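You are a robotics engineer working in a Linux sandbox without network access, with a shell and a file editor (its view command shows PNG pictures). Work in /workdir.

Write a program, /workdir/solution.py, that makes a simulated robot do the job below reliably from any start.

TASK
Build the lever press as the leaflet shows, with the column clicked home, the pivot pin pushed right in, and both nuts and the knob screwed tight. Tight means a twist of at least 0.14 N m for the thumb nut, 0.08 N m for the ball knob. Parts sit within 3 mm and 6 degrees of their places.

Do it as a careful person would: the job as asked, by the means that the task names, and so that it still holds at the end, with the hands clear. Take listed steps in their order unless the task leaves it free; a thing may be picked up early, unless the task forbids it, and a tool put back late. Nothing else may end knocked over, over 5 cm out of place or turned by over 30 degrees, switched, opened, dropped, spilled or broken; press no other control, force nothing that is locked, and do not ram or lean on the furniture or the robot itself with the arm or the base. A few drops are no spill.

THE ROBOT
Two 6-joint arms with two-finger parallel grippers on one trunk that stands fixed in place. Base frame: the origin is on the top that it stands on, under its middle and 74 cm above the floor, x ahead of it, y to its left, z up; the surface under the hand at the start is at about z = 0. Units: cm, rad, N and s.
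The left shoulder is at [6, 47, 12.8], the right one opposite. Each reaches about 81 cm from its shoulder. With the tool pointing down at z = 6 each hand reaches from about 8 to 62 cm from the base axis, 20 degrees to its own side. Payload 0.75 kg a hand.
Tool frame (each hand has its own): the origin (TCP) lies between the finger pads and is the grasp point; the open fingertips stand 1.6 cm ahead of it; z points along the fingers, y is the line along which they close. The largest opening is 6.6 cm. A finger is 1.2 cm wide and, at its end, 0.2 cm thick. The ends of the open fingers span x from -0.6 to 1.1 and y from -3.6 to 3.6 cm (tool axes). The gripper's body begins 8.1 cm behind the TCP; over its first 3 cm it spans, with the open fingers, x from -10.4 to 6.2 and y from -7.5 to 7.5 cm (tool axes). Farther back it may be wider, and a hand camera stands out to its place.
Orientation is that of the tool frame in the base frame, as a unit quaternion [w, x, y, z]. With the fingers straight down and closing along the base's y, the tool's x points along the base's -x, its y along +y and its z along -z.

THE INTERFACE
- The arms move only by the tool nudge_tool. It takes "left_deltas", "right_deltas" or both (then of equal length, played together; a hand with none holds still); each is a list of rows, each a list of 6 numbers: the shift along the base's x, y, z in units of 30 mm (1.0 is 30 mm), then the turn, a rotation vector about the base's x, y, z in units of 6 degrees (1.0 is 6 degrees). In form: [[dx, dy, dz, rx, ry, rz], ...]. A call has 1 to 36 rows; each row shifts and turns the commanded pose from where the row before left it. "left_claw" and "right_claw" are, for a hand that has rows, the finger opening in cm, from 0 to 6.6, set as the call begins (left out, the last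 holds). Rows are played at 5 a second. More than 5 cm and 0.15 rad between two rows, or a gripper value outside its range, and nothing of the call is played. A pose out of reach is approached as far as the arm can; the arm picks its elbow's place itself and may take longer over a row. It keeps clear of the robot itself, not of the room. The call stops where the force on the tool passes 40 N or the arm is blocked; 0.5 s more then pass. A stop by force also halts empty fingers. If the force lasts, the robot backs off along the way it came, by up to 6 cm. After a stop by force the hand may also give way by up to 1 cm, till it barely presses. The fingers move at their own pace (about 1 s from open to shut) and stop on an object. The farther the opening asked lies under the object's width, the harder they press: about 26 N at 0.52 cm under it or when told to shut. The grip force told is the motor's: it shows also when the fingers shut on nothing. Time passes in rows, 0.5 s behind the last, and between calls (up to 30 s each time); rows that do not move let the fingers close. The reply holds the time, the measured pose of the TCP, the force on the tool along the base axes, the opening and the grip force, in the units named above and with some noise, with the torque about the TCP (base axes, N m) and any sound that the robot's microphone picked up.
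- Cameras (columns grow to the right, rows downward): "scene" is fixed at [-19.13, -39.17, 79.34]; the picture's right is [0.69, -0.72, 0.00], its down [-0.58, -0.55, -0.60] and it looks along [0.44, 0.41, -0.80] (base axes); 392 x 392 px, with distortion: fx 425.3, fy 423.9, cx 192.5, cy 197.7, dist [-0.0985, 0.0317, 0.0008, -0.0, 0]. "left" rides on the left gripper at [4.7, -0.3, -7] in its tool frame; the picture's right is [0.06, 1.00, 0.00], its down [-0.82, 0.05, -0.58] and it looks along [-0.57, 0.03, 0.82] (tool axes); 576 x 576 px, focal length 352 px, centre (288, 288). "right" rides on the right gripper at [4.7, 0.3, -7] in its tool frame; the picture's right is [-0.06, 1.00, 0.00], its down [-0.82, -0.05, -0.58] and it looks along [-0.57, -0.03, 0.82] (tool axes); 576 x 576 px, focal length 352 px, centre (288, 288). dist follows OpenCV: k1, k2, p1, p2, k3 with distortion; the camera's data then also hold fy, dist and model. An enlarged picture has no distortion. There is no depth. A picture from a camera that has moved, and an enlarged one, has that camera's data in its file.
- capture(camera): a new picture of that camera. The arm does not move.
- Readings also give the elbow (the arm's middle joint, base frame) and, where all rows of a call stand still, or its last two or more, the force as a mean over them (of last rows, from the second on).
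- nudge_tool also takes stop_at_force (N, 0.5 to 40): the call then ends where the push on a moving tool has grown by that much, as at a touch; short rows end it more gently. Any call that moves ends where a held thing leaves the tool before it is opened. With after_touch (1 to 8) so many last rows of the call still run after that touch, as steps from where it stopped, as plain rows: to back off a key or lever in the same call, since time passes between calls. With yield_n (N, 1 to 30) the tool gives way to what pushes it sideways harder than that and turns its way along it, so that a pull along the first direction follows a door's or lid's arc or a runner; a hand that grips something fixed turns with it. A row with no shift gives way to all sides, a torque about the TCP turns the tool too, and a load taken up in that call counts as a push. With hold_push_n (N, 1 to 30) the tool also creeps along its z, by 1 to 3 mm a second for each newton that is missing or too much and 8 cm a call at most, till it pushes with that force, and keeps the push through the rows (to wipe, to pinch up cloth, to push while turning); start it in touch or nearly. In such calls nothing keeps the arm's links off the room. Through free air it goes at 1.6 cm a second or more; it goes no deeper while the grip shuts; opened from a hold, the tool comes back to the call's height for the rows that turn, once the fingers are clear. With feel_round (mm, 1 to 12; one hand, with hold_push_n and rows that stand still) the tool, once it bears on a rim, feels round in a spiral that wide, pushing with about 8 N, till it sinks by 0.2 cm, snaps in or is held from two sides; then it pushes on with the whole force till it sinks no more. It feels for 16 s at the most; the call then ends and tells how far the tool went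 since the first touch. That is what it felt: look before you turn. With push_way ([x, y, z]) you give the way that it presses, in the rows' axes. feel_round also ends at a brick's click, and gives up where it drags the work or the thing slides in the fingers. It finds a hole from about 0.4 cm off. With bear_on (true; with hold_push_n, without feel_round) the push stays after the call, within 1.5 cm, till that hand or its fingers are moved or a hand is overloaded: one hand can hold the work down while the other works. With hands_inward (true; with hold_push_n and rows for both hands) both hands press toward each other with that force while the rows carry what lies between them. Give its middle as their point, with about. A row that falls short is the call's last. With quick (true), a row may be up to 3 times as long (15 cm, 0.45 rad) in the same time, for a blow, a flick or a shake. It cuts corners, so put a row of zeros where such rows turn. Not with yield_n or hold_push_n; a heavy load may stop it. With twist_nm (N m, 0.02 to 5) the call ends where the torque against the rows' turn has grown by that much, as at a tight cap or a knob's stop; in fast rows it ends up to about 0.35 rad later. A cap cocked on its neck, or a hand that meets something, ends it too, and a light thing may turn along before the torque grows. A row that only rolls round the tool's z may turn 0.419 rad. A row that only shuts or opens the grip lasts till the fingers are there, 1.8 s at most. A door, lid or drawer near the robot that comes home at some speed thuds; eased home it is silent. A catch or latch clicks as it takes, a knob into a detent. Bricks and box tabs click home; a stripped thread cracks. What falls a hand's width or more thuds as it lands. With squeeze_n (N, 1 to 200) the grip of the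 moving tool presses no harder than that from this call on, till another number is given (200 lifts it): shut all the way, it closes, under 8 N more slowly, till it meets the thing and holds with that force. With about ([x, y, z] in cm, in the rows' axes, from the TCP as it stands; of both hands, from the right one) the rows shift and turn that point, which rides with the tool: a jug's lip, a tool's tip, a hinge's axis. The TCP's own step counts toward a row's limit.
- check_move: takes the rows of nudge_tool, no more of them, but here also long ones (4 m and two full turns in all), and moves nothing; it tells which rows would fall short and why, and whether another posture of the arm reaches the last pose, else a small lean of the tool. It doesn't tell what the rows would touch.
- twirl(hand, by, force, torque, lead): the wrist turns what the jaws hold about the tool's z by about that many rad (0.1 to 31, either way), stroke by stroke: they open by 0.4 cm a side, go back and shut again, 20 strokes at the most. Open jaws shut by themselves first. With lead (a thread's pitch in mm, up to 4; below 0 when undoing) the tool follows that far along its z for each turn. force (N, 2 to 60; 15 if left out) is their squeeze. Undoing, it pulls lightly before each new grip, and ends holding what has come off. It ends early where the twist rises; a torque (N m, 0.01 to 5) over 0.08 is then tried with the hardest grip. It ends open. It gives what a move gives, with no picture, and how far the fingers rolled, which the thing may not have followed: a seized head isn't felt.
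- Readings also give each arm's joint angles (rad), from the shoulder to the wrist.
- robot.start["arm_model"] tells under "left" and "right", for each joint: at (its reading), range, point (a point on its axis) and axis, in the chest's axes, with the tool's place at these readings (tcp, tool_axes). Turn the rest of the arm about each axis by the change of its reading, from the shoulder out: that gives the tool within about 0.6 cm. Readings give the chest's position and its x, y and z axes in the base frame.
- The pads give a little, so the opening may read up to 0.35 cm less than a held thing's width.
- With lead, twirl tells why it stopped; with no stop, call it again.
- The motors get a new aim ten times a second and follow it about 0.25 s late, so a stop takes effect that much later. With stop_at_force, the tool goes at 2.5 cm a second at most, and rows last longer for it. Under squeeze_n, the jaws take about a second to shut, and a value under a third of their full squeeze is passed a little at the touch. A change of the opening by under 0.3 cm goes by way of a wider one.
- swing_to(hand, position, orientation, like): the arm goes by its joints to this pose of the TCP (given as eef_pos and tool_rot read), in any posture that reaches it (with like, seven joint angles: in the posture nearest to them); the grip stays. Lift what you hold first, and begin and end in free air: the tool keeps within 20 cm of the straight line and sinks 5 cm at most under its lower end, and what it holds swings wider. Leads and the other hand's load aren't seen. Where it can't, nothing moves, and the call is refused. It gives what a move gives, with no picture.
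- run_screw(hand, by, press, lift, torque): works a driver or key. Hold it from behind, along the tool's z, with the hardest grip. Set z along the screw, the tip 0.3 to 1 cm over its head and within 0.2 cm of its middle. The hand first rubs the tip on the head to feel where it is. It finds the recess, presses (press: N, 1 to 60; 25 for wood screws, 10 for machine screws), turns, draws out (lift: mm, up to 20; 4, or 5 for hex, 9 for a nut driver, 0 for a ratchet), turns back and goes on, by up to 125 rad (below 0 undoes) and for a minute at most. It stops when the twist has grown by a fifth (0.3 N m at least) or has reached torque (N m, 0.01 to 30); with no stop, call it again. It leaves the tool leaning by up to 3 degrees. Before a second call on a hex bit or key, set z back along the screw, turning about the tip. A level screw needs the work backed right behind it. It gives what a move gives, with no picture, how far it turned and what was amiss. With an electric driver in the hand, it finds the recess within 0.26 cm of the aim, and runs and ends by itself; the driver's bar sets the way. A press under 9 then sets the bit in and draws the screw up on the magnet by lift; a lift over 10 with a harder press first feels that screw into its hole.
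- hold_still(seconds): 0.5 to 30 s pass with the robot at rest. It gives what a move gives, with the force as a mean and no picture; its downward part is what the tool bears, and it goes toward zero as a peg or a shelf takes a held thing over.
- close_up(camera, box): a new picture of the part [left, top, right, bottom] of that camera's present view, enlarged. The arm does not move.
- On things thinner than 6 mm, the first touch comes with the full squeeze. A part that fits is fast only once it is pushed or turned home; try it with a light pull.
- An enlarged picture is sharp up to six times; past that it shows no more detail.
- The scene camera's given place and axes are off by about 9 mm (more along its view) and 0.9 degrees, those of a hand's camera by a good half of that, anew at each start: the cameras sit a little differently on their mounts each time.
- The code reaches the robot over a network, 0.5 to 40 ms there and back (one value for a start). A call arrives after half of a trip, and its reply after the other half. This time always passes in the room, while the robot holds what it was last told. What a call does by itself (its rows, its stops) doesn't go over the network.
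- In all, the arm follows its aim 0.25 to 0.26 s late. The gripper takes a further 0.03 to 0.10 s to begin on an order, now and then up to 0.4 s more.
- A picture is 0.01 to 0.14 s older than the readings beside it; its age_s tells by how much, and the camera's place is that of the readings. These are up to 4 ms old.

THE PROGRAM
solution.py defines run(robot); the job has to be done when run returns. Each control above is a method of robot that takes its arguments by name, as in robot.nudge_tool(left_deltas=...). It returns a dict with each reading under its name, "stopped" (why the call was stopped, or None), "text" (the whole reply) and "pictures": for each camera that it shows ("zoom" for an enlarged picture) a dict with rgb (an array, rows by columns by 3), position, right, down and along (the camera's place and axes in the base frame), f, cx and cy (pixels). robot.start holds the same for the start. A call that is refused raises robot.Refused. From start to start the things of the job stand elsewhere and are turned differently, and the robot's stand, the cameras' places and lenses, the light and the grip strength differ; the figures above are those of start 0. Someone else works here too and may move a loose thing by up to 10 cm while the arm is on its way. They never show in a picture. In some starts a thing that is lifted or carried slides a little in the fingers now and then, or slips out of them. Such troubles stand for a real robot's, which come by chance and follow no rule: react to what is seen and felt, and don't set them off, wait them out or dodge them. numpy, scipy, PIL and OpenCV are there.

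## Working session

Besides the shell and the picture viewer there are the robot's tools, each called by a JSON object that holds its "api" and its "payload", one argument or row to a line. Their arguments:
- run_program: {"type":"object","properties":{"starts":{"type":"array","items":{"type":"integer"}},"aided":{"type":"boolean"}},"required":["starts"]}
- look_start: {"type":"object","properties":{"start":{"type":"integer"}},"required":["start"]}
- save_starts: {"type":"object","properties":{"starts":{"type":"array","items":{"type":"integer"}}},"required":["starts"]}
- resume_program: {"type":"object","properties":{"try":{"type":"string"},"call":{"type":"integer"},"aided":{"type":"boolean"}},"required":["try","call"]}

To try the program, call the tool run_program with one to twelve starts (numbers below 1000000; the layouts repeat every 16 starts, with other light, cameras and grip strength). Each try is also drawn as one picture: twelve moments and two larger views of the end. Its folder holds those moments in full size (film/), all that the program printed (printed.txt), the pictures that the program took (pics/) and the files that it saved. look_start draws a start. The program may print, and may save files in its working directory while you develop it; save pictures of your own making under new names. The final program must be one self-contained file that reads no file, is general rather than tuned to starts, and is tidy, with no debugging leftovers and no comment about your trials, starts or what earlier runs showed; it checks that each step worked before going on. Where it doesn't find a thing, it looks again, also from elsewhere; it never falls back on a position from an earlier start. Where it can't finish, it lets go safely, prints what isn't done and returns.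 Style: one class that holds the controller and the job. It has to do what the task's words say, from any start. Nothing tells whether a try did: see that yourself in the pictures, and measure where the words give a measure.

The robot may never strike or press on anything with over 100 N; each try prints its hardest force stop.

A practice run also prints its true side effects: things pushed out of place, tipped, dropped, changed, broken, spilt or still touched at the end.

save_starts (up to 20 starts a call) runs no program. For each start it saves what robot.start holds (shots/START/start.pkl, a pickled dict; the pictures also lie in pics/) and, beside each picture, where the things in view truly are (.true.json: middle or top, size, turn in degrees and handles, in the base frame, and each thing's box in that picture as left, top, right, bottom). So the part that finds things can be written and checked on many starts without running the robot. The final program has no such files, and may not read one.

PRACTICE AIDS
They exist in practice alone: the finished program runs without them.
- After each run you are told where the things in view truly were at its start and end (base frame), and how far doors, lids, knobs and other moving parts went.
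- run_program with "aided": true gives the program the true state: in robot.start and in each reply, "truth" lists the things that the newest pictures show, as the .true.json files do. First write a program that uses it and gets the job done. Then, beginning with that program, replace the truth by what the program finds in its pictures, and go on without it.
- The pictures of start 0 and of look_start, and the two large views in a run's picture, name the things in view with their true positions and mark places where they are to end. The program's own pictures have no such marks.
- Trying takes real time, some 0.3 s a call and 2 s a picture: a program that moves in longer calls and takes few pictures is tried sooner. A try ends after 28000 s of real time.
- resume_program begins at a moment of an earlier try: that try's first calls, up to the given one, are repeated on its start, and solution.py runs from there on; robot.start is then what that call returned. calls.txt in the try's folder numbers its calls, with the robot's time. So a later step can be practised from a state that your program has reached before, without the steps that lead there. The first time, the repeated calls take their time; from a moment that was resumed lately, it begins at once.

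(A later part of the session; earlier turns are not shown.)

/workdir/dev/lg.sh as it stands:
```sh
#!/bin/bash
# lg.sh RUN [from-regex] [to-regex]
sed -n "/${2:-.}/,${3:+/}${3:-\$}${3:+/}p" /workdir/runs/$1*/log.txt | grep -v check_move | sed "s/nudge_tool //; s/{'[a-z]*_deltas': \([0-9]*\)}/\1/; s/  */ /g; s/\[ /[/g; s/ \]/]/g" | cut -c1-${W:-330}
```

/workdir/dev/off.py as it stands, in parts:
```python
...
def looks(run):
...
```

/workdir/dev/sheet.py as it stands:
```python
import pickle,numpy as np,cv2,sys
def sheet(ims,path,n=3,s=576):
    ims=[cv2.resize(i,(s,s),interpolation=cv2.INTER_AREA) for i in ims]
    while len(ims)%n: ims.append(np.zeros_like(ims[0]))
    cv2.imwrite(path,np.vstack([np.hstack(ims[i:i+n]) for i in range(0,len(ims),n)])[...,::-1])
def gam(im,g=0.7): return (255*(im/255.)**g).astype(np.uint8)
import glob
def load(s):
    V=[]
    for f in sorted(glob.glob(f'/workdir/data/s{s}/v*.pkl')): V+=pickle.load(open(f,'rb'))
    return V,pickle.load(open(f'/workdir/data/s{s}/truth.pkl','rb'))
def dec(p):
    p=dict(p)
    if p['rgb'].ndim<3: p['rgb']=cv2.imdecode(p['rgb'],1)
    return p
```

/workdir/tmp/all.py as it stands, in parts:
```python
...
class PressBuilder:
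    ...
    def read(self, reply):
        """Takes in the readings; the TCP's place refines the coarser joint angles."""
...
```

```bash
cd /workdir; sed -n 30,60p dev/off.py; python3 - <<'E'
exec(open('/workdir/dev/off.py').read())
L=[]
for run,ns in (('059_start45',[788,794]),):
    D=looks(run)
    print(type(D),D[0].keys() if isinstance(D,list) else list(D)[:3])
E
dev/lg.sh 059_start45 "CHECKPOINT lever" | grep -B6 "gap \[0.45" | head -8;  dev/lg.sh 059_start32 "CHECKPOINT lever" | grep -B6 "gap \[0.4 " | head -8
```

```text
    F=sorted((f for f in glob.glob(d+'/pics/*.png') if not os.path.basename(f).startswith('000')),key=lambda f:int(os.path.basename(f).split('_')[0]))
    for l,f in zip(L,F): l['f']=f;assert l['h'] in f
    return d,L
def relook(b,l):
    import json
    p=json.load(open(l['f'][:-3]+'json'));p['rgb']=cv2.imread(l['f'])[...,::-1].copy();old=b.robot
    b.robot=Bag(capture=lambda camera:dict(text='',pictures={camera:p}));b.read(l['st']);v=PressBuilder.look(b,b.arms[l['h']=='right']);b.robot=old;v.n=l['n'];return v
def resurvey(run,note=None):
    d,L=looks(run);b=PressBuilder(Bag(start=pickle.load(open(d+'/start.pkl','rb')),Refused=KeyError));it=iter(L);V=[]
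    def look(a): V.append(relook(b,next(it)));return V[-1]
    b.look=look;b.drive=b.aim_at=lambda *a,**k:None;b.allowed=b.set_claw=lambda *a,**k:True
    if note: b.note=note
    b.survey();return b,V,all_truth(L[:len(V)]+[b.robot.start])
<class 'tuple'> ['/workdir/runs/059_start45', [{'n': 6, 'h': 'left', 'st': {'stopped': None, 't': 12.7, 'left_eef_pos': [23.17, 14.56, 24.83], 'left_tool_rot': [-0.002, 0.516, 0.857, 0.002], 'left_wrist_force': [-6.1, 14.6, -8.4], 'left_ft_torque': [0.36, 0.3, 0.01], 'left_width': 6.6, 'left_gripper_force': 0.1, 'left_joint angles': [1.086, 0.031, 0.0, 1.466, -0.002, 1.649, 0.0], 'left_elbow': [9.26, 40.66, 42.66], 'right_eef_pos': [22.33, -37.58, 27.34], 'right_tool_rot': [-0.039, -0.259, 0.965, -0.01], 'right_wrist_force': [1.3, -0.8, 6.3], 'right_ft_torque': [-0.11, 0.38, 0.06], 'right_width': 6.6, 'right_gripper_force': 0.0, 'right_joint angles': [0.524, -0.497, 0.0, 1.892, 0.0, 1.827, -0.002], 'right_elbow': [-1.85, -51.24, 41.99], "left joints allow a turn about the tool's z of": [2.967, -2.967], 'chest position': [-0.02, -0.02, 12.8], 'chest axes': [[1.0, 0.0, 0.0], [0.0, 1.0, 0.0], [0.0, 0.0, 1.0]]}, 'truth': [{'name': 'press base', 'centre': [25.4, 3.1, 1.9], 'size': [19.0, 9.6, 3.8], 'yaw': 92.0, 'tilt': 0, 'foot_top_z': [0.0, 3.8]}, {'name': 'die plate', 'centre': [42.0, 10.6, 0.5], 'size': [4.0, 8.8, 1.0], 'yaw': -156.0, 'tilt': 0, 'foot_top_z': [0.0, 1.0]}, {'name': 'brass nest', 'centre': [33.3, 33.2, 1.2], 'size': [2.2, 3.6, 2.3], 'yaw': 108.0, 'tilt': 0, 'foot_top_z': [0.0, 2.3]}, {'name': 'press head', 'centre': [51.7, 37.5, 4.4], 'size': [10.1, 3.4, 8.8], 'yaw': 79.0, 'tilt': 0, 'foot_top_z': [0.0, 8.8]}, {'name': 'guide bush', 'centre': [28.5, -47.0, 1.9], 'size': [2.5, 2.6, 3.7], 'yaw': -72.0, 'tilt': 0, 'foot_top_z':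 [0.0, 3.7]}, {'name': 'return spring', 'centre': [14.6, -25.9, 1.1], 'size': [1.9, 2.0, 2.2], 'yaw': 69.0, 'tilt': 0, 'foot_top_z': [0.0, 2.2]}, {'name': 'steel ram', 'centre': [36.6, -8.4, 5.2], 'size': [2.2, 2.2, 9.6], 'yaw': -76.0, 'tilt': 0, 'foot_top_z': [0.4, 10.0]}, {'name': 'finger guard', 'centre': [37.9, -13.5, 3.4], 'size': [0.5, 5.6, 6.0], 'yaw': -76.0, 'tilt': 0, 'foot_top_z': [0.4, 6.4]}, {'name': 'red lever', 'centre': [26.2, -15.3, 1.6], 'size': [13.0, 1.2, 3.2], 'yaw': 130.0, 'tilt': 0, 'foot_top_z': [0.0, 3.2]}, {'name': 'pivot pin', 'centre': [35.3, -32.8, 0.9], 'size': [2.0, 1.7, 4.9], 'yaw': -107.0, 'tilt': 90, 'foot_top_z': [0.0, 1.7]}, {'name': 'thumb nut', 'centre': [34.0, 19.2, 0.7], 'size': [2.2, 2.3, 1.4], 'yaw': -39.0, 'tilt': 0, 'foot_top_z': [0.0, 1.4]}, {'name': 'thumb nut', 'centre': [19.2, 38.6, 0.7], 'size': [2.2, 2.3, 1.4], 'yaw': -96.0, 'tilt': 0, 'foot_top_z': [0.0, 1.4]}, {'name': 'square column', 'centre': [54.8, 23.5, 5.6], 'size': [2.4, 2.4, 11.2], 'yaw': -99.0, 'tilt': 0, 'foot_top_z': [0.0, 11.3]}, {'name': 'ball knob', 'centre': [28.1, -37.1, 1.4], 'size': [2.9, 3.0, 2.7], 'yaw': -53.0, 'tilt': 0, 'foot_top_z': [0.0, 2.7]}, {'name': 'wooden holder', 'centre': [37.3, -10.9, 1.5], 'size': [9.6, 7.2, 3.0], 'yaw': -76.0, 'tilt': 0, 'foot_top_z': [0.0, 3.0]}, {'name': 'leaflet', 'centre': [59.0, -1.6, 13.3], 'size': [42.0, 19.3, 26.5], 'yaw': -94.0, 'tilt': 0, 'foot_top_z': [0.0, 26.5]}], 'f': '/workdir/runs/059_start45/pics/007_left.png'}, {'n': 8, 'h': 'left', 'st': {'stopped': None, 't': 16.7, 'left_eef_pos': [20.37, 11.63, 24.11], 'left_tool_rot': [-0.042, 0.988, 0.149, -0.009], 'left_wrist_force': [-5.7, 15.0, -11.1], 'left_ft_torque': [-0.35, -0.17, 0.02], 'left_width': 6.6, 'left_gripper_force': 0.1, 'left_joint angles': [1.187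, 0.136, 0.0, 1.358, -0.002, 1.733, -1.658], 'left_elbow': [9.85, 37.65, 41.97], 'right_eef_pos': [22.36, -37.54, 27.26], 'right_tool_rot': [-0.038, -0.259, 0.965, -0.01], 'right_wrist_force': [1.5, 1.2, 5.2], 'right_ft_torque': [-0.25, 0.32, 0.0], 'right_width': 6.6, 'right_gripper_force': 0.2, 'right_joint angles': [0.524, -0.497, 0.0, 1.895, 0.0, 1.824, -0.002], 'right_elbow': [-1.71, -51.44, 42.18], "left joints allow a turn about the tool's z of": [1.396, -4.712], 'chest position': [-0.02, -0.02, 12.8], 'chest axes': [[1.0, 0.0, 0.0], [0.0, 1.0, 0.0], [0.0, 0.0, 1.0]]}, 'truth': [{'name': 'press base', 'centre': [25.4, 3.1, 1.9], 'size': [19.0, 9.6, 3.8], 'yaw': 92.0, 'tilt': 0, 'foot_top_z': [0.0, 3.8]}, {'name': 'die plate', 'centre': [42.0, 10.6, 0.5], 'size': [4.0, 8.8, 1.0], 'yaw': -156.0, 'tilt': 0, 'foot_top_z': [0.0, 1.0]}, {'name': 'brass nest', 'centre': [33.3, 33.2, 1.2], 'size': [2.2, 3.6, 2.3], 'yaw': 108.0, 'tilt': 0, 'foot_top_z': [0.0, 2.3]}, {'name': 'press head', 'centre': [51.7, 37.5, 4.4], 'size': [10.1, 3.4, 8.8], 'yaw': 79.0, 'tilt': 0, 'foot_top_z': [0.0, 8.8]}, {'name': 'guide bush', 'centre': [28.5, -47.0, 1.9], 'size': [2.5, 2.6, 3.7], 'yaw': -72.0, 'tilt': 0, 'foot_top_z': [0.0, 3.7]}, {'name': 'return spring', 'centre': [14.6, -25.9, 1.1], 'size': [1.9, 2.0, 2.2], 'yaw': 69.0, 'tilt': 0, 'foot_top_z': [0.0, 2.2]}, {'name': 'steel ram', 'centre': [36.6, -8.4, 5.2], 'size': [2.2, 2.2, 9.6], 'yaw': -76.0, 'tilt': 0, 'foot_top_z': [0.4, 10.0]}, {'name': 'finger guard', 'centre': [37.9, -13.5, 3.4], 'size': [0.5, 5.6, 6.0], 'yaw': -76.0, 'tilt': 0, 'foot_top_z': [0.4, 6.4]}, {'name': 'red lever', 'centre': [26.2, -15.3, 1.6], 'size': [13.0, 1.2, 3.2], 'yaw': 130.0, 'tilt': 0, 'foot_top_z': [0.0, 3.2]}, {'name': 'pivot pin', 'centre': [35.3, -32.8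, 0.9], 'size': [2.0, 1.7, 4.9], 'yaw': -107.0, 'tilt': 90, 'foot_top_z': [0.0, 1.7]}, {'name': 'thumb nut', 'centre': [34.0, 19.2, 0.7], 'size': [2.2, 2.3, 1.4], 'yaw': -39.0, 'tilt': 0, 'foot_top_z': [0.0, 1.4]}, {'name': 'thumb nut', 'centre': [19.2, 38.6, 0.7], 'size': [2.2, 2.3, 1.4], 'yaw': -96.0, 'tilt': 0, 'foot_top_z': [0.0, 1.4]}, {'name': 'square column', 'centre': [54.8, 23.5, 5.6], 'size': [2.4, 2.4, 11.2], 'yaw': -99.0, 'tilt': 0, 'foot_top_z': [0.0, 11.3]}, {'name': 'ball knob', 'centre': [28.1, -37.1, 1.4], 'size': [2.9, 3.0, 2.7], 'yaw': -53.0, 'tilt': 0, 'foot_top_z': [0.0, 2.7]}, {'name': 'wooden holder', 'centre': [37.3, -10.9, 1.5], 'size': [9.6, 7.2, 3.0], 'yaw': -76.0, 'tilt': 0, 'foot_top_z': [0.0, 3.0]}, {'name': 'leaflet', 'centre': [59.0, -1.6, 13.3], 'size': [42.0, 19.3, 26.5], 'yaw': -94.0, 'tilt': 0, 'foot_top_z': [0.0, 26.5]}], 'f': '/workdir/runs/059_start45/pics/010_left.png'}, {'n': 10, 'h': 'left', 'st': {'stopped': None, 't': 23.6, 'left_eef_pos': [22.79, 12.69, 24.16], 'left_tool_rot': [0.016, -0.265, 0.96, -0.088], 'left_wrist_force': [4.4, -11.5, 2.9], 'left_ft_torque': [0.18, -0.02, -0.06], 'left_width': 6.6, 'left_gripper_force': 0.2, 'left_joint angles': [1.115, -0.044, 0.0, 1.588, 0.002, 1.417, 1.653], 'left_elbow': [8.08, 42.9, 42.97], 'right_eef_pos': [22.34, -37.53, 27.18], 'right_tool_rot': [-0.039, -0.259, 0.965, -0.01], 'right_wrist_force': [1.1, 0.4, 1.9], 'right_ft_torque': [-0.16, 0.23, 0.01], 'right_width': 6.6, 'right_gripper_force': 0.1, 'right_joint angles': [0.524, -0.497, 0.0, 1.897, 0.0, 1.822, -0.002], 'right_elbow': [-1.71, -51.44, 42.18], "left joints allow a turn about the tool's z of": [4.712, -1.396], 'chest position': [-0.02, -0.02, 12.8], 'chest axes': [[1.0, 0.0, 0.0], [0.0, 1.0, 0.0], [0.0, 0.0, 1.0]]},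 'truth': [{'name': 'press base', 'centre': [25.4, 3.1, 1.9], 'size': [19.0, 9.6, 3.8], 'yaw': 92.0, 'tilt': 0, 'foot_top_z': [0.0, 3.8]}, {'name': 'die plate', 'centre': [42.0, 10.6, 0.5], 'size': [4.0, 8.8, 1.0], 'yaw': -156.0, 'tilt': 0, 'foot_top_z': [0.0, 1.0]}, {'name': 'brass nest', 'centre': [33.3, 33.2, 1.2], 'size': [2.2, 3.6, 2.3], 'yaw': 108.0, 'tilt': 0, 'foot_top_z': [0.0, 2.3]}, {'name': 'press head', 'centre': [51.7, 37.5, 4.4], 'size': [10.1, 3.4, 8.8], 'yaw': 79.0, 'tilt': 0, 'foot_top_z': [0.0, 8.8]}, {'name': 'guide bush', 'centre': [28.5, -47.0, 1.9], 'size': [2.5, 2.6, 3.7], 'yaw': -72.0, 'tilt': 0, 'foot_top_z': [0.0, 3.7]}, {'name': 'return spring', 'centre': [14.6, -25.9, 1.1], 'size': [1.9, 2.0, 2.2], 'yaw': 69.0, 'tilt': 0, 'foot_top_z': [0.0, 2.2]}, {'name': 'steel ram', 'centre': [36.6, -8.4, 5.2], 'size': [2.2, 2.2, 9.6], 'yaw': -76.0, 'tilt': 0, 'foot_top_z': [0.4, 10.0]}, {'name': 'finger guard', 'centre': [37.9, -13.5, 3.4], 'size': [0.5, 5.6, 6.0], 'yaw': -76.0, 'tilt': 0, 'foot_top_z': [0.4, 6.4]}, {'name': 'red lever', 'centre': [26.2, -15.3, 1.6], 'size': [13.0, 1.2, 3.2], 'yaw': 130.0, 'tilt': 0, 'foot_top_z': [0.0, 3.2]}, {'name': 'pivot pin', 'centre': [35.3, -32.8, 0.9], 'size': [2.0, 1.7, 4.9], 'yaw': -107.0, 'tilt': 90, 'foot_top_z': [0.0, 1.7]}, {'name': 'thumb nut', 'centre': [34.0, 19.2, 0.7], 'size': [2.2, 2.3, 1.4], 'yaw': -39.0, 'tilt': 0, 'foot_top_z': [0.0, 1.4]}, {'name': 'thumb nut', 'centre': [19.2, 38.6, 0.7], 'size': [2.2, 2.3, 1.4], 'yaw': -96.0, 'tilt': 0, 'foot_top_z': [0.0, 1.4]}, {'name': 'square column', 'centre': [54.8, 23.5, 5.6], 'size': [2.4, 2.4, 11.2], 'yaw': -99.0, 'tilt': 0, 'foot_top_z': [0.0, 11.3]}, {'name': 'ball knob', 'centre': [28.1, -37.1, 1.4], 'size': [2.9, 3.0, 2.7], 'yaw': -53.0, 'tilt': 0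, 'foot_top_z': [0.0, 2.7]}, {'name': 'wooden holder', 'centre': [37.3, -10.9, 1.5], 'size': [9.6, 7.2, 3.0], 'yaw': -76.0, 'tilt': 0, 'foot_top_z': [0.0, 3.0]}, {'name': 'leaflet', 'centre': [59.0, -1.6, 13.3], 'size': [42.0, 19.3, 26.5], 'yaw': -94.0, 'tilt': 0, 'foot_top_z': [0.0, 26.5]}], 'f': '/workdir/runs/059_start45/pics/013_left.png'}, {'n': 12, 'h': 'left', 'st': {'stopped': None, 't': 28.2, 'left_eef_pos': [7.94, 18.08, 27.14], 'left_tool_rot': [0.002, 0.797, 0.604, -0.001], 'left_wrist_force': [1.8, -14.0, 5.3], 'left_ft_torque': [-0.43, 0.05, 0.01], 'left_width': 6.6, 'left_gripper_force': 0.0, 'left_joint angles': [1.504, -0.223, 0.0, 1.669, 0.0, 1.693, -0.342], 'left_elbow': [5.81, 47.85, 43.17], 'right_eef_pos': [22.35, -37.53, 27.15], 'right_tool_rot': [-0.039, -0.259, 0.965, -0.01], 'right_wrist_force': [-0.7, 0.3, 1.0], 'right_ft_torque': [-0.09, 0.18, 0.02], 'right_width': 6.6, 'right_gripper_force': 0.2, 'right_joint angles': [0.524, -0.496, 0.0, 1.899, 0.0, 1.822, -0.002], 'right_elbow': [-1.71, -51.44, 42.18], "left joints allow a turn about the tool's z of": [2.618, -3.316], 'chest position': [-0.02, -0.02, 12.8], 'chest axes': [[1.0, 0.0, 0.0], [0.0, 1.0, 0.0], [0.0, 0.0, 1.0]]}, 'truth': [{'name': 'press base', 'centre': [25.4, 3.1, 1.9], 'size': [19.0, 9.6, 3.8], 'yaw': 92.0, 'tilt': 0, 'foot_top_z': [0.0, 3.8]}, {'name': 'die plate', 'centre': [42.0, 10.6, 0.5], 'size': [4.0, 8.8, 1.0], 'yaw': -156.0, 'tilt': 0, 'foot_top_z': [0.0, 1.0]}, {'name': 'brass nest', 'centre': [33.3, 33.2, 1.2], 'size': [2.2, 3.6, 2.3], 'yaw': 108.0, 'tilt': 0, 'foot_top_z': [0.0, 2.3]}, {'name': 'press head', 'centre': [51.7, 37.5, 4.4], 'size': [10.1, 3.4, 8.8], 'yaw': 79.0, 'tilt': 0, 'foot_top_z': [0.0, 8.8]}, {'name': 'guide bush', 'centre': [28.5, -47.0, 1.9],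 'size': [2.5, 2.6, 3.7], 'yaw': -72.0, 'tilt': 0, 'foot_top_z': [0.0, 3.7]}, {'name': 'return spring', 'centre': [14.6, -25.9, 1.1], 'size': [1.9, 2.0, 2.2], 'yaw': 69.0, 'tilt': 0, 'foot_top_z': [0.0, 2.2]}, {'name': 'steel ram', 'centre': [36.6, -8.4, 5.2], 'size': [2.2, 2.2, 9.6], 'yaw': -76.0, 'tilt': 0, 'foot_top_z': [0.4, 10.0]}, {'name': 'finger guard', 'centre': [37.9, -13.5, 3.4], 'size': [0.5, 5.6, 6.0], 'yaw': -76.0, 'tilt': 0, 'foot_top_z': [0.4, 6.4]}, {'name': 'red lever', 'centre': [26.2, -15.3, 1.6], 'size': [13.0, 1.2, 3.2], 'yaw': 130.0, 'tilt': 0, 'foot_top_z': [0.0, 3.2]}, {'name': 'pivot pin', 'centre': [35.3, -32.8, 0.9], 'size': [2.0, 1.7, 4.9], 'yaw': -107.0, 'tilt': 90, 'foot_top_z': [0.0, 1.7]}, {'name': 'thumb nut', 'centre': [34.0, 19.2, 0.7], 'size': [2.2, 2.3, 1.4], 'yaw': -39.0, 'tilt': 0, 'foot_top_z': [0.0, 1.4]}, {'name': 'thumb nut', 'centre': [19.2, 38.6, 0.7], 'size': [2.2, 2.3, 1.4], 'yaw': -96.0, 'tilt': 0, 'foot_top_z': [0.0, 1.4]}, {'name': 'square column', 'centre': [54.8, 23.5, 5.6], 'size': [2.4, 2.4, 11.2], 'yaw': -99.0, 'tilt': 0, 'foot_top_z': [0.0, 11.3]}, {'name': 'ball knob', 'centre': [28.1, -37.1, 1.4], 'size': [2.9, 3.0, 2.7], 'yaw': -53.0, 'tilt': 0, 'foot_top_z': [0.0, 2.7]}, {'name': 'wooden holder', 'centre': [37.3, -10.9, 1.5], 'size': [9.6, 7.2, 3.0], 'yaw': -76.0, 'tilt': 0, 'foot_top_z': [0.0, 3.0]}, {'name': 'leaflet', 'centre': [59.0, -1.6, 13.3], 'size': [42.0, 19.3, 26.5], 'yaw': -94.0, 'tilt': 0, 'foot_top_z': [0.0, 26.5]}], 'f': '/workdir/runs/059_start45/pics/015_left.png'}, {'n': 14, 'h': 'left', 'st': {'stopped': None, 't': 31.4, 'left_eef_pos': [-4.88, 31.29, 27.03], 'left_tool_rot': [-0.02, 0.885, 0.464, 0.038], 'left_wrist_force': [-5.1, -9.0, 5.7], 'left_ft_torque': [-0.29, 0.31, -0.03], 'left_width':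 6.6, 'left_gripper_force': 0.0, 'left_joint angles': [2.176, -0.487, 0.0, 1.897, 0.0, 1.819, -0.002], 'left_elbow': [11.17, 54.24, 41.83], 'right_eef_pos': [22.35, -37.53, 27.13], 'right_tool_rot': [-0.04, -0.259, 0.965, -0.011], 'right_wrist_force': [-0.3, -0.2, 0.3], 'right_ft_torque': [-0.07, 0.18, -0.03], 'right_width': 6.6, 'right_gripper_force': 0.0, 'right_joint angles': [0.524, -0.496, 0.0, 1.899, 0.0, 1.822, -0.002], 'right_elbow': [-1.71, -51.44, 42.18], "left joints allow a turn about the tool's z of": [2.967, -2.967], 'chest position': [-0.02, -0.02, 12.8], 'chest axes': [[1.0, 0.0, 0.0], [0.0, 1.0, 0.0], [0.0, 0.0, 1.0]]}, 'truth': [{'name': 'press base', 'centre': [25.4, 3.1, 1.9], 'size': [19.0, 9.6, 3.8], 'yaw': 92.0, 'tilt': 0, 'foot_top_z': [0.0, 3.8]}, {'name': 'die plate', 'centre': [42.0, 10.6, 0.5], 'size': [4.0, 8.8, 1.0], 'yaw': -156.0, 'tilt': 0, 'foot_top_z': [0.0, 1.0]}, {'name': 'brass nest', 'centre': [33.3, 33.2, 1.2], 'size': [2.2, 3.6, 2.3], 'yaw': 108.0, 'tilt': 0, 'foot_top_z': [0.0, 2.3]}, {'name': 'press head', 'centre': [51.7, 37.5, 4.4], 'size': [10.1, 3.4, 8.8], 'yaw': 79.0, 'tilt': 0, 'foot_top_z': [0.0, 8.8]}, {'name': 'guide bush', 'centre': [28.5, -47.0, 1.9], 'size': [2.5, 2.6, 3.7], 'yaw': -72.0, 'tilt': 0, 'foot_top_z': [0.0, 3.7]}, {'name': 'return spring', 'centre': [14.6, -25.9, 1.1], 'size': [1.9, 2.0, 2.2], 'yaw': 69.0, 'tilt': 0, 'foot_top_z': [0.0, 2.2]}, {'name': 'steel ram', 'centre': [36.6, -8.4, 5.2], 'size': [2.2, 2.2, 9.6], 'yaw': -76.0, 'tilt': 0, 'foot_top_z': [0.4, 10.0]}, {'name': 'finger guard', 'centre': [37.9, -13.5, 3.4], 'size': [0.5, 5.6, 6.0], 'yaw': -76.0, 'tilt': 0, 'foot_top_z': [0.4, 6.4]}, {'name': 'red lever', '< truncated 477643 characters > {'name': 'press head', 'centre': [14.6, -1.7, 14.8],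 'size': [10.1, 3.4, 8.8], 'yaw': 64.0, 'tilt': 2, 'foot_top_z': [10.2, 19.3]}, {'name': 'guide bush', 'centre': [16.0, 1.2, 12.2], 'size': [2.5, 2.6, 3.7], 'yaw': 174.0, 'tilt': 2, 'foot_top_z': [10.3, 14.1]}, {'name': 'return spring', 'centre': [15.9, 1.3, 14.6], 'size': [1.9, 2.0, 2.2], 'yaw': -109.0, 'tilt': 2, 'foot_top_z': [13.5, 15.8]}, {'name': 'steel ram', 'centre': [16.0, 1.2, 11.9], 'size': [2.2, 2.2, 9.6], 'yaw': -55.0, 'tilt': 2, 'foot_top_z': [7.1, 16.8]}, {'name': 'finger guard', 'centre': [18.6, 6.5, 4.4], 'size': [0.5, 5.6, 6.0], 'yaw': -116.0, 'tilt': 0, 'foot_top_z': [1.4, 7.4]}, {'name': 'red lever', 'centre': [16.2, 1.8, 18.3], 'size': [13.0, 1.2, 3.2], 'yaw': 64.0, 'tilt': 2, 'foot_top_z': [16.5, 20.1]}, {'name': 'pivot pin', 'centre': [15.1, -2.5, 18.0], 'size': [2.0, 1.7, 4.9], 'yaw': 64.0, 'tilt': 91, 'foot_top_z': [17.1, 18.9]}, {'name': 'thumb nut', 'centre': [13.1, 2.5, 3.1], 'size': [2.2, 2.3, 1.4], 'yaw': -100.0, 'tilt': 0, 'foot_top_z': [2.4, 3.8]}, {'name': 'thumb nut', 'centre': [18.9, -0.3, 3.1], 'size': [2.2, 2.3, 1.4], 'yaw': -165.0, 'tilt': 0, 'foot_top_z': [2.4, 3.8]}, {'name': 'square column', 'centre': [13.2, -4.7, 7.0], 'size': [2.4, 2.4, 11.2], 'yaw': -116.0, 'tilt': 0, 'foot_top_z': [1.4, 12.7]}, {'name': 'ball knob', 'centre': [15.2, 6.0, 23.4], 'size': [2.9, 3.0, 2.7], 'yaw': -78.0, 'tilt': 0, 'foot_top_z': [22.0, 24.8]}, {'name': 'wooden holder', 'centre': [37.2, -11.1, 1.5], 'size': [9.6, 7.2, 3.0], 'yaw': -75.0, 'tilt': 0, 'foot_top_z': [0.0, 3.0]}, {'name': 'leaflet', 'centre': [59.0, -1.6, 13.3], 'size': [42.0, 19.3, 26.5], 'yaw': -94.0, 'tilt': 0, 'foot_top_z': [0.0, 26.5]}], 'f': '/workdir/runs/059_start45/pics/965_left.png'}, {'n': 913, 'h': 'left', 'st': {'stopped': None, 't': 1139.8, 'left_eef_pos': [18.43, 6.63, 22.41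], 'left_tool_rot': [0.014, 0.838, 0.546, 0.0], 'left_wrist_force': [5.6, -19.5, 8.3], 'left_ft_torque': [0.4, 0.2, 0.04], 'left_width': 2.88, 'left_gripper_force': 32.6, 'left_joint angles': [1.276, 0.199, 0.0, 1.326, -0.007, 1.59, -0.712], 'left_elbow': [9.32, 35.83, 41.06], 'right_eef_pos': [22.04, -37.82, 26.7], 'right_tool_rot': [-0.063, -0.256, 0.964, -0.013], 'right_wrist_force': [3.6, 2.5, -0.1], 'right_ft_torque': [0.01, -0.1, 0.01], 'right_width': 4.22, 'right_gripper_force': 0.2, 'right_joint angles': [0.511, -0.482, 0.0, 1.906, 0.009, 1.847, -0.007], 'right_elbow': [-1.52, -51.23, 42.1], "left joints allow a turn about the tool's z of": [2.269, -3.665], 'chest position': [-0.02, -0.02, 12.8], 'chest axes': [[1.0, 0.0, 0.0], [0.0, 1.0, 0.0], [0.0, 0.0, 1.0]]}, 'truth': [{'name': 'press base', 'centre': [15.8, 0.7, 1.9], 'size': [19.0, 9.6, 3.8], 'yaw': 64.0, 'tilt': 0, 'foot_top_z': [0.0, 3.8]}, {'name': 'die plate', 'centre': [16.0, 1.2, 1.9], 'size': [4.0, 8.8, 1.0], 'yaw': -116.0, 'tilt': 0, 'foot_top_z': [1.4, 2.4]}, {'name': 'brass nest', 'centre': [16.0, 1.2, 2.6], 'size': [2.2, 3.6, 2.3], 'yaw': 63.0, 'tilt': 0, 'foot_top_z': [1.4, 3.7]}, {'name': 'press head', 'centre': [14.6, -1.7, 14.8], 'size': [10.1, 3.4, 8.8], 'yaw': 64.0, 'tilt': 2, 'foot_top_z': [10.2, 19.3]}, {'name': 'guide bush', 'centre': [16.0, 1.2, 12.2], 'size': [2.5, 2.6, 3.7], 'yaw': 174.0, 'tilt': 2, 'foot_top_z': [10.3, 14.1]}, {'name': 'return spring', 'centre': [15.9, 1.3, 14.6], 'size': [1.9, 2.0, 2.2], 'yaw': -109.0, 'tilt': 2, 'foot_top_z': [13.5, 15.8]}, {'name': 'steel ram', 'centre': [16.0, 1.2, 11.9], 'size': [2.2, 2.2, 9.6], 'yaw': -55.0, 'tilt': 2, 'foot_top_z': [7.1, 16.8]}, {'name': 'finger guard', 'centre': [18.6, 6.5, 4.4], 'size': [0.5, 5.6, 6.0], 'yaw': -116.0, 'tilt':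 0, 'foot_top_z': [1.4, 7.4]}, {'name': 'red lever', 'centre': [16.2, 1.8, 18.3], 'size': [13.0, 1.2, 3.2], 'yaw': 64.0, 'tilt': 2, 'foot_top_z': [16.5, 20.1]}, {'name': 'pivot pin', 'centre': [15.1, -2.5, 18.0], 'size': [2.0, 1.7, 4.9], 'yaw': 64.0, 'tilt': 91, 'foot_top_z': [17.1, 18.9]}, {'name': 'thumb nut', 'centre': [13.1, 2.5, 3.1], 'size': [2.2, 2.3, 1.4], 'yaw': -100.0, 'tilt': 0, 'foot_top_z': [2.4, 3.8]}, {'name': 'thumb nut', 'centre': [18.9, -0.3, 3.1], 'size': [2.2, 2.3, 1.4], 'yaw': -165.0, 'tilt': 0, 'foot_top_z': [2.4, 3.8]}, {'name': 'square column', 'centre': [13.2, -4.7, 7.0], 'size': [2.4, 2.4, 11.2], 'yaw': -116.0, 'tilt': 0, 'foot_top_z': [1.4, 12.7]}, {'name': 'ball knob', 'centre': [18.6, 6.9, 21.7], 'size': [2.9, 3.0, 2.7], 'yaw': -78.0, 'tilt': 1, 'foot_top_z': [20.3, 23.1]}, {'name': 'wooden holder', 'centre': [37.2, -11.1, 1.5], 'size': [9.6, 7.2, 3.0], 'yaw': -75.0, 'tilt': 0, 'foot_top_z': [0.0, 3.0]}, {'name': 'leaflet', 'centre': [59.0, -1.6, 13.3], 'size': [42.0, 19.3, 26.5], 'yaw': -94.0, 'tilt': 0, 'foot_top_z': [0.0, 26.5]}], 'f': '/workdir/runs/059_start45/pics/968_left.png'}, {'n': 919, 'h': 'left', 'st': {'stopped': None, 't': 1145.5, 'left_eef_pos': [18.47, 6.71, 21.26], 'left_tool_rot': [0.012, 0.839, 0.544, -0.001], 'left_wrist_force': [2.5, -6.8, 12.0], 'left_ft_torque': [0.43, 0.25, 0.01], 'left_width': 2.88, 'left_gripper_force': 33.2, 'left_joint angles': [1.272, 0.197, 0.0, 1.368, -0.005, 1.553, -0.719], 'left_elbow': [9.56, 35.89, 41.37], 'right_eef_pos': [22.02, -37.83, 26.72], 'right_tool_rot': [-0.063, -0.256, 0.964, -0.013], 'right_wrist_force': [3.6, 1.0, 0.6], 'right_ft_torque': [0.04, -0.09, -0.03], 'right_width': 4.22, 'right_gripper_force': 0.0, 'right_joint angles': [0.511, -0.482, 0.0, 1.906, 0.009, 1.847, -0.007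], 'right_elbow': [-1.25, -51.25, 42.01], "left joints allow a turn about the tool's z of": [2.269, -3.665], 'chest position': [-0.02, -0.02, 12.8], 'chest axes': [[1.0, 0.0, 0.0], [0.0, 1.0, 0.0], [0.0, 0.0, 1.0]]}, 'truth': [{'name': 'press base', 'centre': [15.8, 0.7, 1.9], 'size': [19.0, 9.6, 3.8], 'yaw': 64.0, 'tilt': 0, 'foot_top_z': [0.0, 3.8]}, {'name': 'die plate', 'centre': [16.0, 1.2, 1.9], 'size': [4.0, 8.8, 1.0], 'yaw': -116.0, 'tilt': 0, 'foot_top_z': [1.4, 2.4]}, {'name': 'brass nest', 'centre': [16.0, 1.2, 2.6], 'size': [2.2, 3.6, 2.3], 'yaw': 63.0, 'tilt': 0, 'foot_top_z': [1.4, 3.7]}, {'name': 'press head', 'centre': [14.6, -1.7, 14.8], 'size': [10.1, 3.4, 8.8], 'yaw': 64.0, 'tilt': 2, 'foot_top_z': [10.2, 19.3]}, {'name': 'guide bush', 'centre': [16.0, 1.2, 12.2], 'size': [2.5, 2.6, 3.7], 'yaw': 174.0, 'tilt': 2, 'foot_top_z': [10.3, 14.0]}, {'name': 'return spring', 'centre': [16.0, 1.2, 14.6], 'size': [1.9, 2.0, 2.2], 'yaw': -109.0, 'tilt': 1, 'foot_top_z': [13.5, 15.7]}, {'name': 'steel ram', 'centre': [16.0, 1.2, 11.9], 'size': [2.2, 2.2, 9.6], 'yaw': -55.0, 'tilt': 2, 'foot_top_z': [7.1, 16.7]}, {'name': 'finger guard', 'centre': [18.6, 6.5, 4.4], 'size': [0.5, 5.6, 6.0], 'yaw': -116.0, 'tilt': 0, 'foot_top_z': [1.4, 7.4]}, {'name': 'red lever', 'centre': [16.2, 1.8, 18.3], 'size': [13.0, 1.2, 3.2], 'yaw': 65.0, 'tilt': 3, 'foot_top_z': [16.4, 20.2]}, {'name': 'pivot pin', 'centre': [15.1, -2.5, 18.0], 'size': [2.0, 1.7, 4.9], 'yaw': 64.0, 'tilt': 89, 'foot_top_z': [17.1, 19.0]}, {'name': 'thumb nut', 'centre': [13.1, 2.5, 3.1], 'size': [2.2, 2.3, 1.4], 'yaw': -100.0, 'tilt': 0, 'foot_top_z': [2.4, 3.8]}, {'name': 'thumb nut', 'centre': [18.9, -0.3, 3.1], 'size': [2.2, 2.3, 1.4], 'yaw': -165.0, 'tilt': 0, 'foot_top_z': [2.4, 3.8]}, {'name': 'square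 column', 'centre': [13.2, -4.7, 7.0], 'size': [2.4, 2.4, 11.2], 'yaw': -116.0, 'tilt': 0, 'foot_top_z': [1.4, 12.7]}, {'name': 'ball knob', 'centre': [18.6, 7.0, 20.5], 'size': [2.9, 3.0, 2.7], 'yaw': -78.0, 'tilt': 3, 'foot_top_z': [19.1, 22.0]}, {'name': 'wooden holder', 'centre': [37.2, -11.1, 1.5], 'size': [9.6, 7.2, 3.0], 'yaw': -75.0, 'tilt': 0, 'foot_top_z': [0.0, 3.0]}, {'name': 'leaflet', 'centre': [59.0, -1.6, 13.3], 'size': [42.0, 19.3, 26.5], 'yaw': -94.0, 'tilt': 0, 'foot_top_z': [0.0, 26.5]}], 'f': '/workdir/runs/059_start45/pics/974_left.png'}, {'n': 980, 'h': 'left', 'st': {'stopped': None, 't': 1257.7, 'left_eef_pos': [15.45, 11.42, 24.41], 'left_tool_rot': [0.133, 0.485, 0.861, -0.078], 'left_wrist_force': [3.9, -14.2, 7.5], 'left_mean force': [3.85, -14.18, 7.45], 'left_ft_torque': [0.41, 0.16, -0.03], 'left_width': 6.59, 'left_gripper_force': 0.1, 'left_joint angles': [1.365, -0.162, 0.0, 1.731, -0.101, 1.281, 0.353], 'left_elbow': [6.2, 46.18, 43.29], 'right_eef_pos': [21.92, -37.92, 26.81], 'right_tool_rot': [-0.061, -0.256, 0.965, -0.012], 'right_wrist_force': [0.7, 0.7, -0.1], 'right_mean force': [0.28, 0.06, 0.14], 'right_ft_torque': [0.01, -0.02, 0.0], 'right_width': 4.22, 'right_gripper_force': 0.1, 'right_joint angles': [0.51, -0.49, 0.0, 1.909, 0.007, 1.847, -0.007], 'right_elbow': [-1.74, -51.26, 42.2], "left joints allow a turn about the tool's z of": [3.316, -2.618], 'chest position': [-0.02, -0.02, 12.8], 'chest axes': [[1.0, 0.0, 0.0], [0.0, 1.0, 0.0], [0.0, 0.0, 1.0]]}, 'truth': [{'name': 'press base', 'centre': [15.8, 0.7, 1.9], 'size': [19.0, 9.6, 3.8], 'yaw': 64.0, 'tilt': 0, 'foot_top_z': [0.0, 3.8]}, {'name': 'die plate', 'centre': [16.0, 1.2, 1.9], 'size': [4.0, 8.8, 1.0], 'yaw': -116.0, 'tilt': 0, 'foot_top_z': [1.4, 2.4]}, {'name':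 'brass nest', 'centre': [16.0, 1.2, 2.6], 'size': [2.2, 3.6, 2.3], 'yaw': 63.0, 'tilt': 0, 'foot_top_z': [1.4, 3.7]}, {'name': 'press head', 'centre': [14.6, -1.7, 14.8], 'size': [10.1, 3.4, 8.8], 'yaw': 64.0, 'tilt': 1, 'foot_top_z': [10.2, 19.3]}, {'name': 'guide bush', 'centre': [16.0, 1.2, 12.1], 'size': [2.5, 2.6, 3.7], 'yaw': 174.0, 'tilt': 1, 'foot_top_z': [10.3, 14.0]}, {'name': 'return spring', 'centre': [16.0, 1.3, 14.6], 'size': [1.9, 2.0, 2.2], 'yaw': -109.0, 'tilt': 1, 'foot_top_z': [13.5, 15.7]}, {'name': 'steel ram', 'centre': [16.0, 1.2, 11.9], 'size': [2.2, 2.2, 9.6], 'yaw': -54.0, 'tilt': 1, 'foot_top_z': [7.1, 16.7]}, {'name': 'finger guard', 'centre': [18.6, 6.5, 4.4], 'size': [0.5, 5.6, 6.0], 'yaw': -116.0, 'tilt': 0, 'foot_top_z': [1.4, 7.4]}, {'name': 'red lever', 'centre': [16.3, 1.8, 18.3], 'size': [13.0, 1.2, 3.2], 'yaw': 64.0, 'tilt': 1, 'foot_top_z': [16.5, 20.0]}, {'name': 'pivot pin', 'centre': [15.2, -2.5, 18.0], 'size': [2.0, 1.7, 4.9], 'yaw': 64.0, 'tilt': 91, 'foot_top_z': [17.0, 18.9]}, {'name': 'thumb nut', 'centre': [13.1, 2.5, 3.1], 'size': [2.2, 2.3, 1.4], 'yaw': -100.0, 'tilt': 0, 'foot_top_z': [2.4, 3.8]}, {'name': 'thumb nut', 'centre': [18.9, -0.2, 3.1], 'size': [2.2, 2.3, 1.4], 'yaw': -165.0, 'tilt': 0, 'foot_top_z': [2.4, 3.8]}, {'name': 'square column', 'centre': [13.2, -4.7, 7.0], 'size': [2.4, 2.4, 11.2], 'yaw': -116.0, 'tilt': 0, 'foot_top_z': [1.4, 12.7]}, {'name': 'ball knob', 'centre': [18.7, 6.9, 19.9], 'size': [2.9, 3.0, 2.7], 'yaw': -79.0, 'tilt': 1, 'foot_top_z': [18.5, 21.3]}, {'name': 'wooden holder', 'centre': [37.2, -11.1, 1.5], 'size': [9.6, 7.2, 3.0], 'yaw': -75.0, 'tilt': 0, 'foot_top_z': [0.0, 3.0]}, {'name': 'leaflet', 'centre': [59.0, -1.6, 13.3], 'size': [42.0, 19.3, 26.5], 'yaw': -94.0, 'tilt': 0, 'foot_top_z':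 [0.0, 26.5]}], 'f': '/workdir/runs/059_start45/pics/1037_left.png'}, {'n': 986, 'h': 'left', 'st': {'stopped': None, 't': 1266.5, 'left_eef_pos': [16.21, -4.77, 24.96], 'left_tool_rot': [0.081, 0.863, -0.481, 0.132], 'left_wrist_force': [1.9, -4.6, 8.2], 'left_mean force': [1.13, -4.94, 8.43], 'left_ft_torque': [0.43, 0.14, -0.03], 'left_width': 6.59, 'left_gripper_force': 0.0, 'left_joint angles': [1.417, 0.417, 0.0, 0.948, -0.106, 1.484, -2.751], 'left_elbow': [8.66, 29.46, 37.75], 'right_eef_pos': [21.92, -37.92, 26.81], 'right_tool_rot': [-0.061, -0.256, 0.965, -0.012], 'right_wrist_force': [0.4, 0.1, 0.4], 'right_mean force': [-0.02, -0.05, 0.03], 'right_ft_torque': [0.03, -0.01, -0.03], 'right_width': 4.22, 'right_gripper_force': 0.1, 'right_joint angles': [0.51, -0.49, 0.0, 1.909, 0.007, 1.847, -0.009], 'right_elbow': [-1.74, -51.26, 42.2], "left joints allow a turn about the tool's z of": [0.175, -5.76], 'chest position': [-0.02, -0.02, 12.8], 'chest axes': [[1.0, 0.0, 0.0], [0.0, 1.0, 0.0], [0.0, 0.0, 1.0]]}, 'truth': [{'name': 'press base', 'centre': [15.8, 0.7, 1.9], 'size': [19.0, 9.6, 3.8], 'yaw': 64.0, 'tilt': 0, 'foot_top_z': [0.0, 3.8]}, {'name': 'die plate', 'centre': [16.0, 1.2, 1.9], 'size': [4.0, 8.8, 1.0], 'yaw': -116.0, 'tilt': 0, 'foot_top_z': [1.4, 2.4]}, {'name': 'brass nest', 'centre': [16.0, 1.2, 2.6], 'size': [2.2, 3.6, 2.3], 'yaw': 63.0, 'tilt': 0, 'foot_top_z': [1.4, 3.7]}, {'name': 'press head', 'centre': [14.6, -1.7, 14.8], 'size': [10.1, 3.4, 8.8], 'yaw': 64.0, 'tilt': 1, 'foot_top_z': [10.2, 19.3]}, {'name': 'guide bush', 'centre': [16.0, 1.2, 12.1], 'size': [2.5, 2.6, 3.7], 'yaw': 174.0, 'tilt': 1, 'foot_top_z': [10.3, 14.0]}, {'name': 'return spring', 'centre': [16.0, 1.3, 14.6], 'size': [1.9, 2.0, 2.2], 'yaw': -109.0, 'tilt': 1, 'foot_top_z':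 [13.5, 15.7]}, {'name': 'steel ram', 'centre': [16.0, 1.2, 11.9], 'size': [2.2, 2.2, 9.6], 'yaw': -54.0, 'tilt': 1, 'foot_top_z': [7.1, 16.7]}, {'name': 'finger guard', 'centre': [18.6, 6.5, 4.4], 'size': [0.5, 5.6, 6.0], 'yaw': -116.0, 'tilt': 0, 'foot_top_z': [1.4, 7.4]}, {'name': 'red lever', 'centre': [16.3, 1.8, 18.3], 'size': [13.0, 1.2, 3.2], 'yaw': 64.0, 'tilt': 1, 'foot_top_z': [16.5, 20.0]}, {'name': 'pivot pin', 'centre': [15.2, -2.5, 18.0], 'size': [2.0, 1.7, 4.9], 'yaw': 64.0, 'tilt': 91, 'foot_top_z': [17.0, 18.9]}, {'name': 'thumb nut', 'centre': [13.1, 2.5, 3.1], 'size': [2.2, 2.3, 1.4], 'yaw': -100.0, 'tilt': 0, 'foot_top_z': [2.4, 3.8]}, {'name': 'thumb nut', 'centre': [18.9, -0.2, 3.1], 'size': [2.2, 2.3, 1.4], 'yaw': -165.0, 'tilt': 0, 'foot_top_z': [2.4, 3.8]}, {'name': 'square column', 'centre': [13.2, -4.7, 7.0], 'size': [2.4, 2.4, 11.2], 'yaw': -116.0, 'tilt': 0, 'foot_top_z': [1.4, 12.7]}, {'name': 'ball knob', 'centre': [18.7, 6.9, 19.9], 'size': [2.9, 3.0, 2.7], 'yaw': -79.0, 'tilt': 1, 'foot_top_z': [18.5, 21.3]}, {'name': 'wooden holder', 'centre': [37.2, -11.1, 1.5], 'size': [9.6, 7.2, 3.0], 'yaw': -75.0, 'tilt': 0, 'foot_top_z': [0.0, 3.0]}, {'name': 'leaflet', 'centre': [59.0, -1.6, 13.3], 'size': [42.0, 19.3, 26.5], 'yaw': -94.0, 'tilt': 0, 'foot_top_z': [0.0, 26.5]}], 'f': '/workdir/runs/059_start45/pics/1043_left.png'}]]
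 #818 r t=1041 2 [15.55 -9.61 22.43] F [1.9 4.9 4.6] w 6.62 0 
 fit#819 head 0.80 len 52 [-0.16 -0.21 0.22] [-0.52 0.47 0.8]
 fit#819 pin 0.67 len 14 [0.01 -0.45 -0.04] [1.09 -0.58 1.85]
 #821 r t=1046 23 [17.82 -1.55 25.15] F [-2.5 -18.8 -9.6] w 6.62 0 
 fit#822 head 0.82 len 33 [0.05 0.02 0.14] [-0.64 0.99 -0.05]
 fit#822 pin 0.75 len 14 [0.03 -0.49 -0.03] [1.19 -1.61 0.52]
 gap [0.45 0.49] TRUE [0.16 -0.34 0.] yaw 1 tilt 90 z [17.0, 18.9] base [15.8, 0.7] 64 0
 #1209 r t=1290 2 [22.61 -7. 22.64] F [6.7 13.7 2.8] w 6.59 0 
 fit#1210 head 0.79 len 51 [-0.09 -0.08 0.12] [-0.71 0.76 0.02]
 fit#1210 pin 0.50 len 13 [-0.01 -0.4 -0.05] [1.96 -0.61 0.77]
 #1213 r t=1295 24 [23.73 -1. 24.86] F [3.3 9.5 8.5] w 6.59 0 
 fit#1214 head 0.82 len 32 [-0. -0. 0.13] [-0.83 0.93 -0.12]
 fit#1214 pin 0.61 len 12 [-0.01 -0.42 -0.01] [0.35 -0.11 -0.18]
 gap [0.4 0.42] TRUE [0.16 -0.35 0.] yaw 0 tilt 91 z [16.7, 19.3] base [24.0, 0.3] 55 0
```

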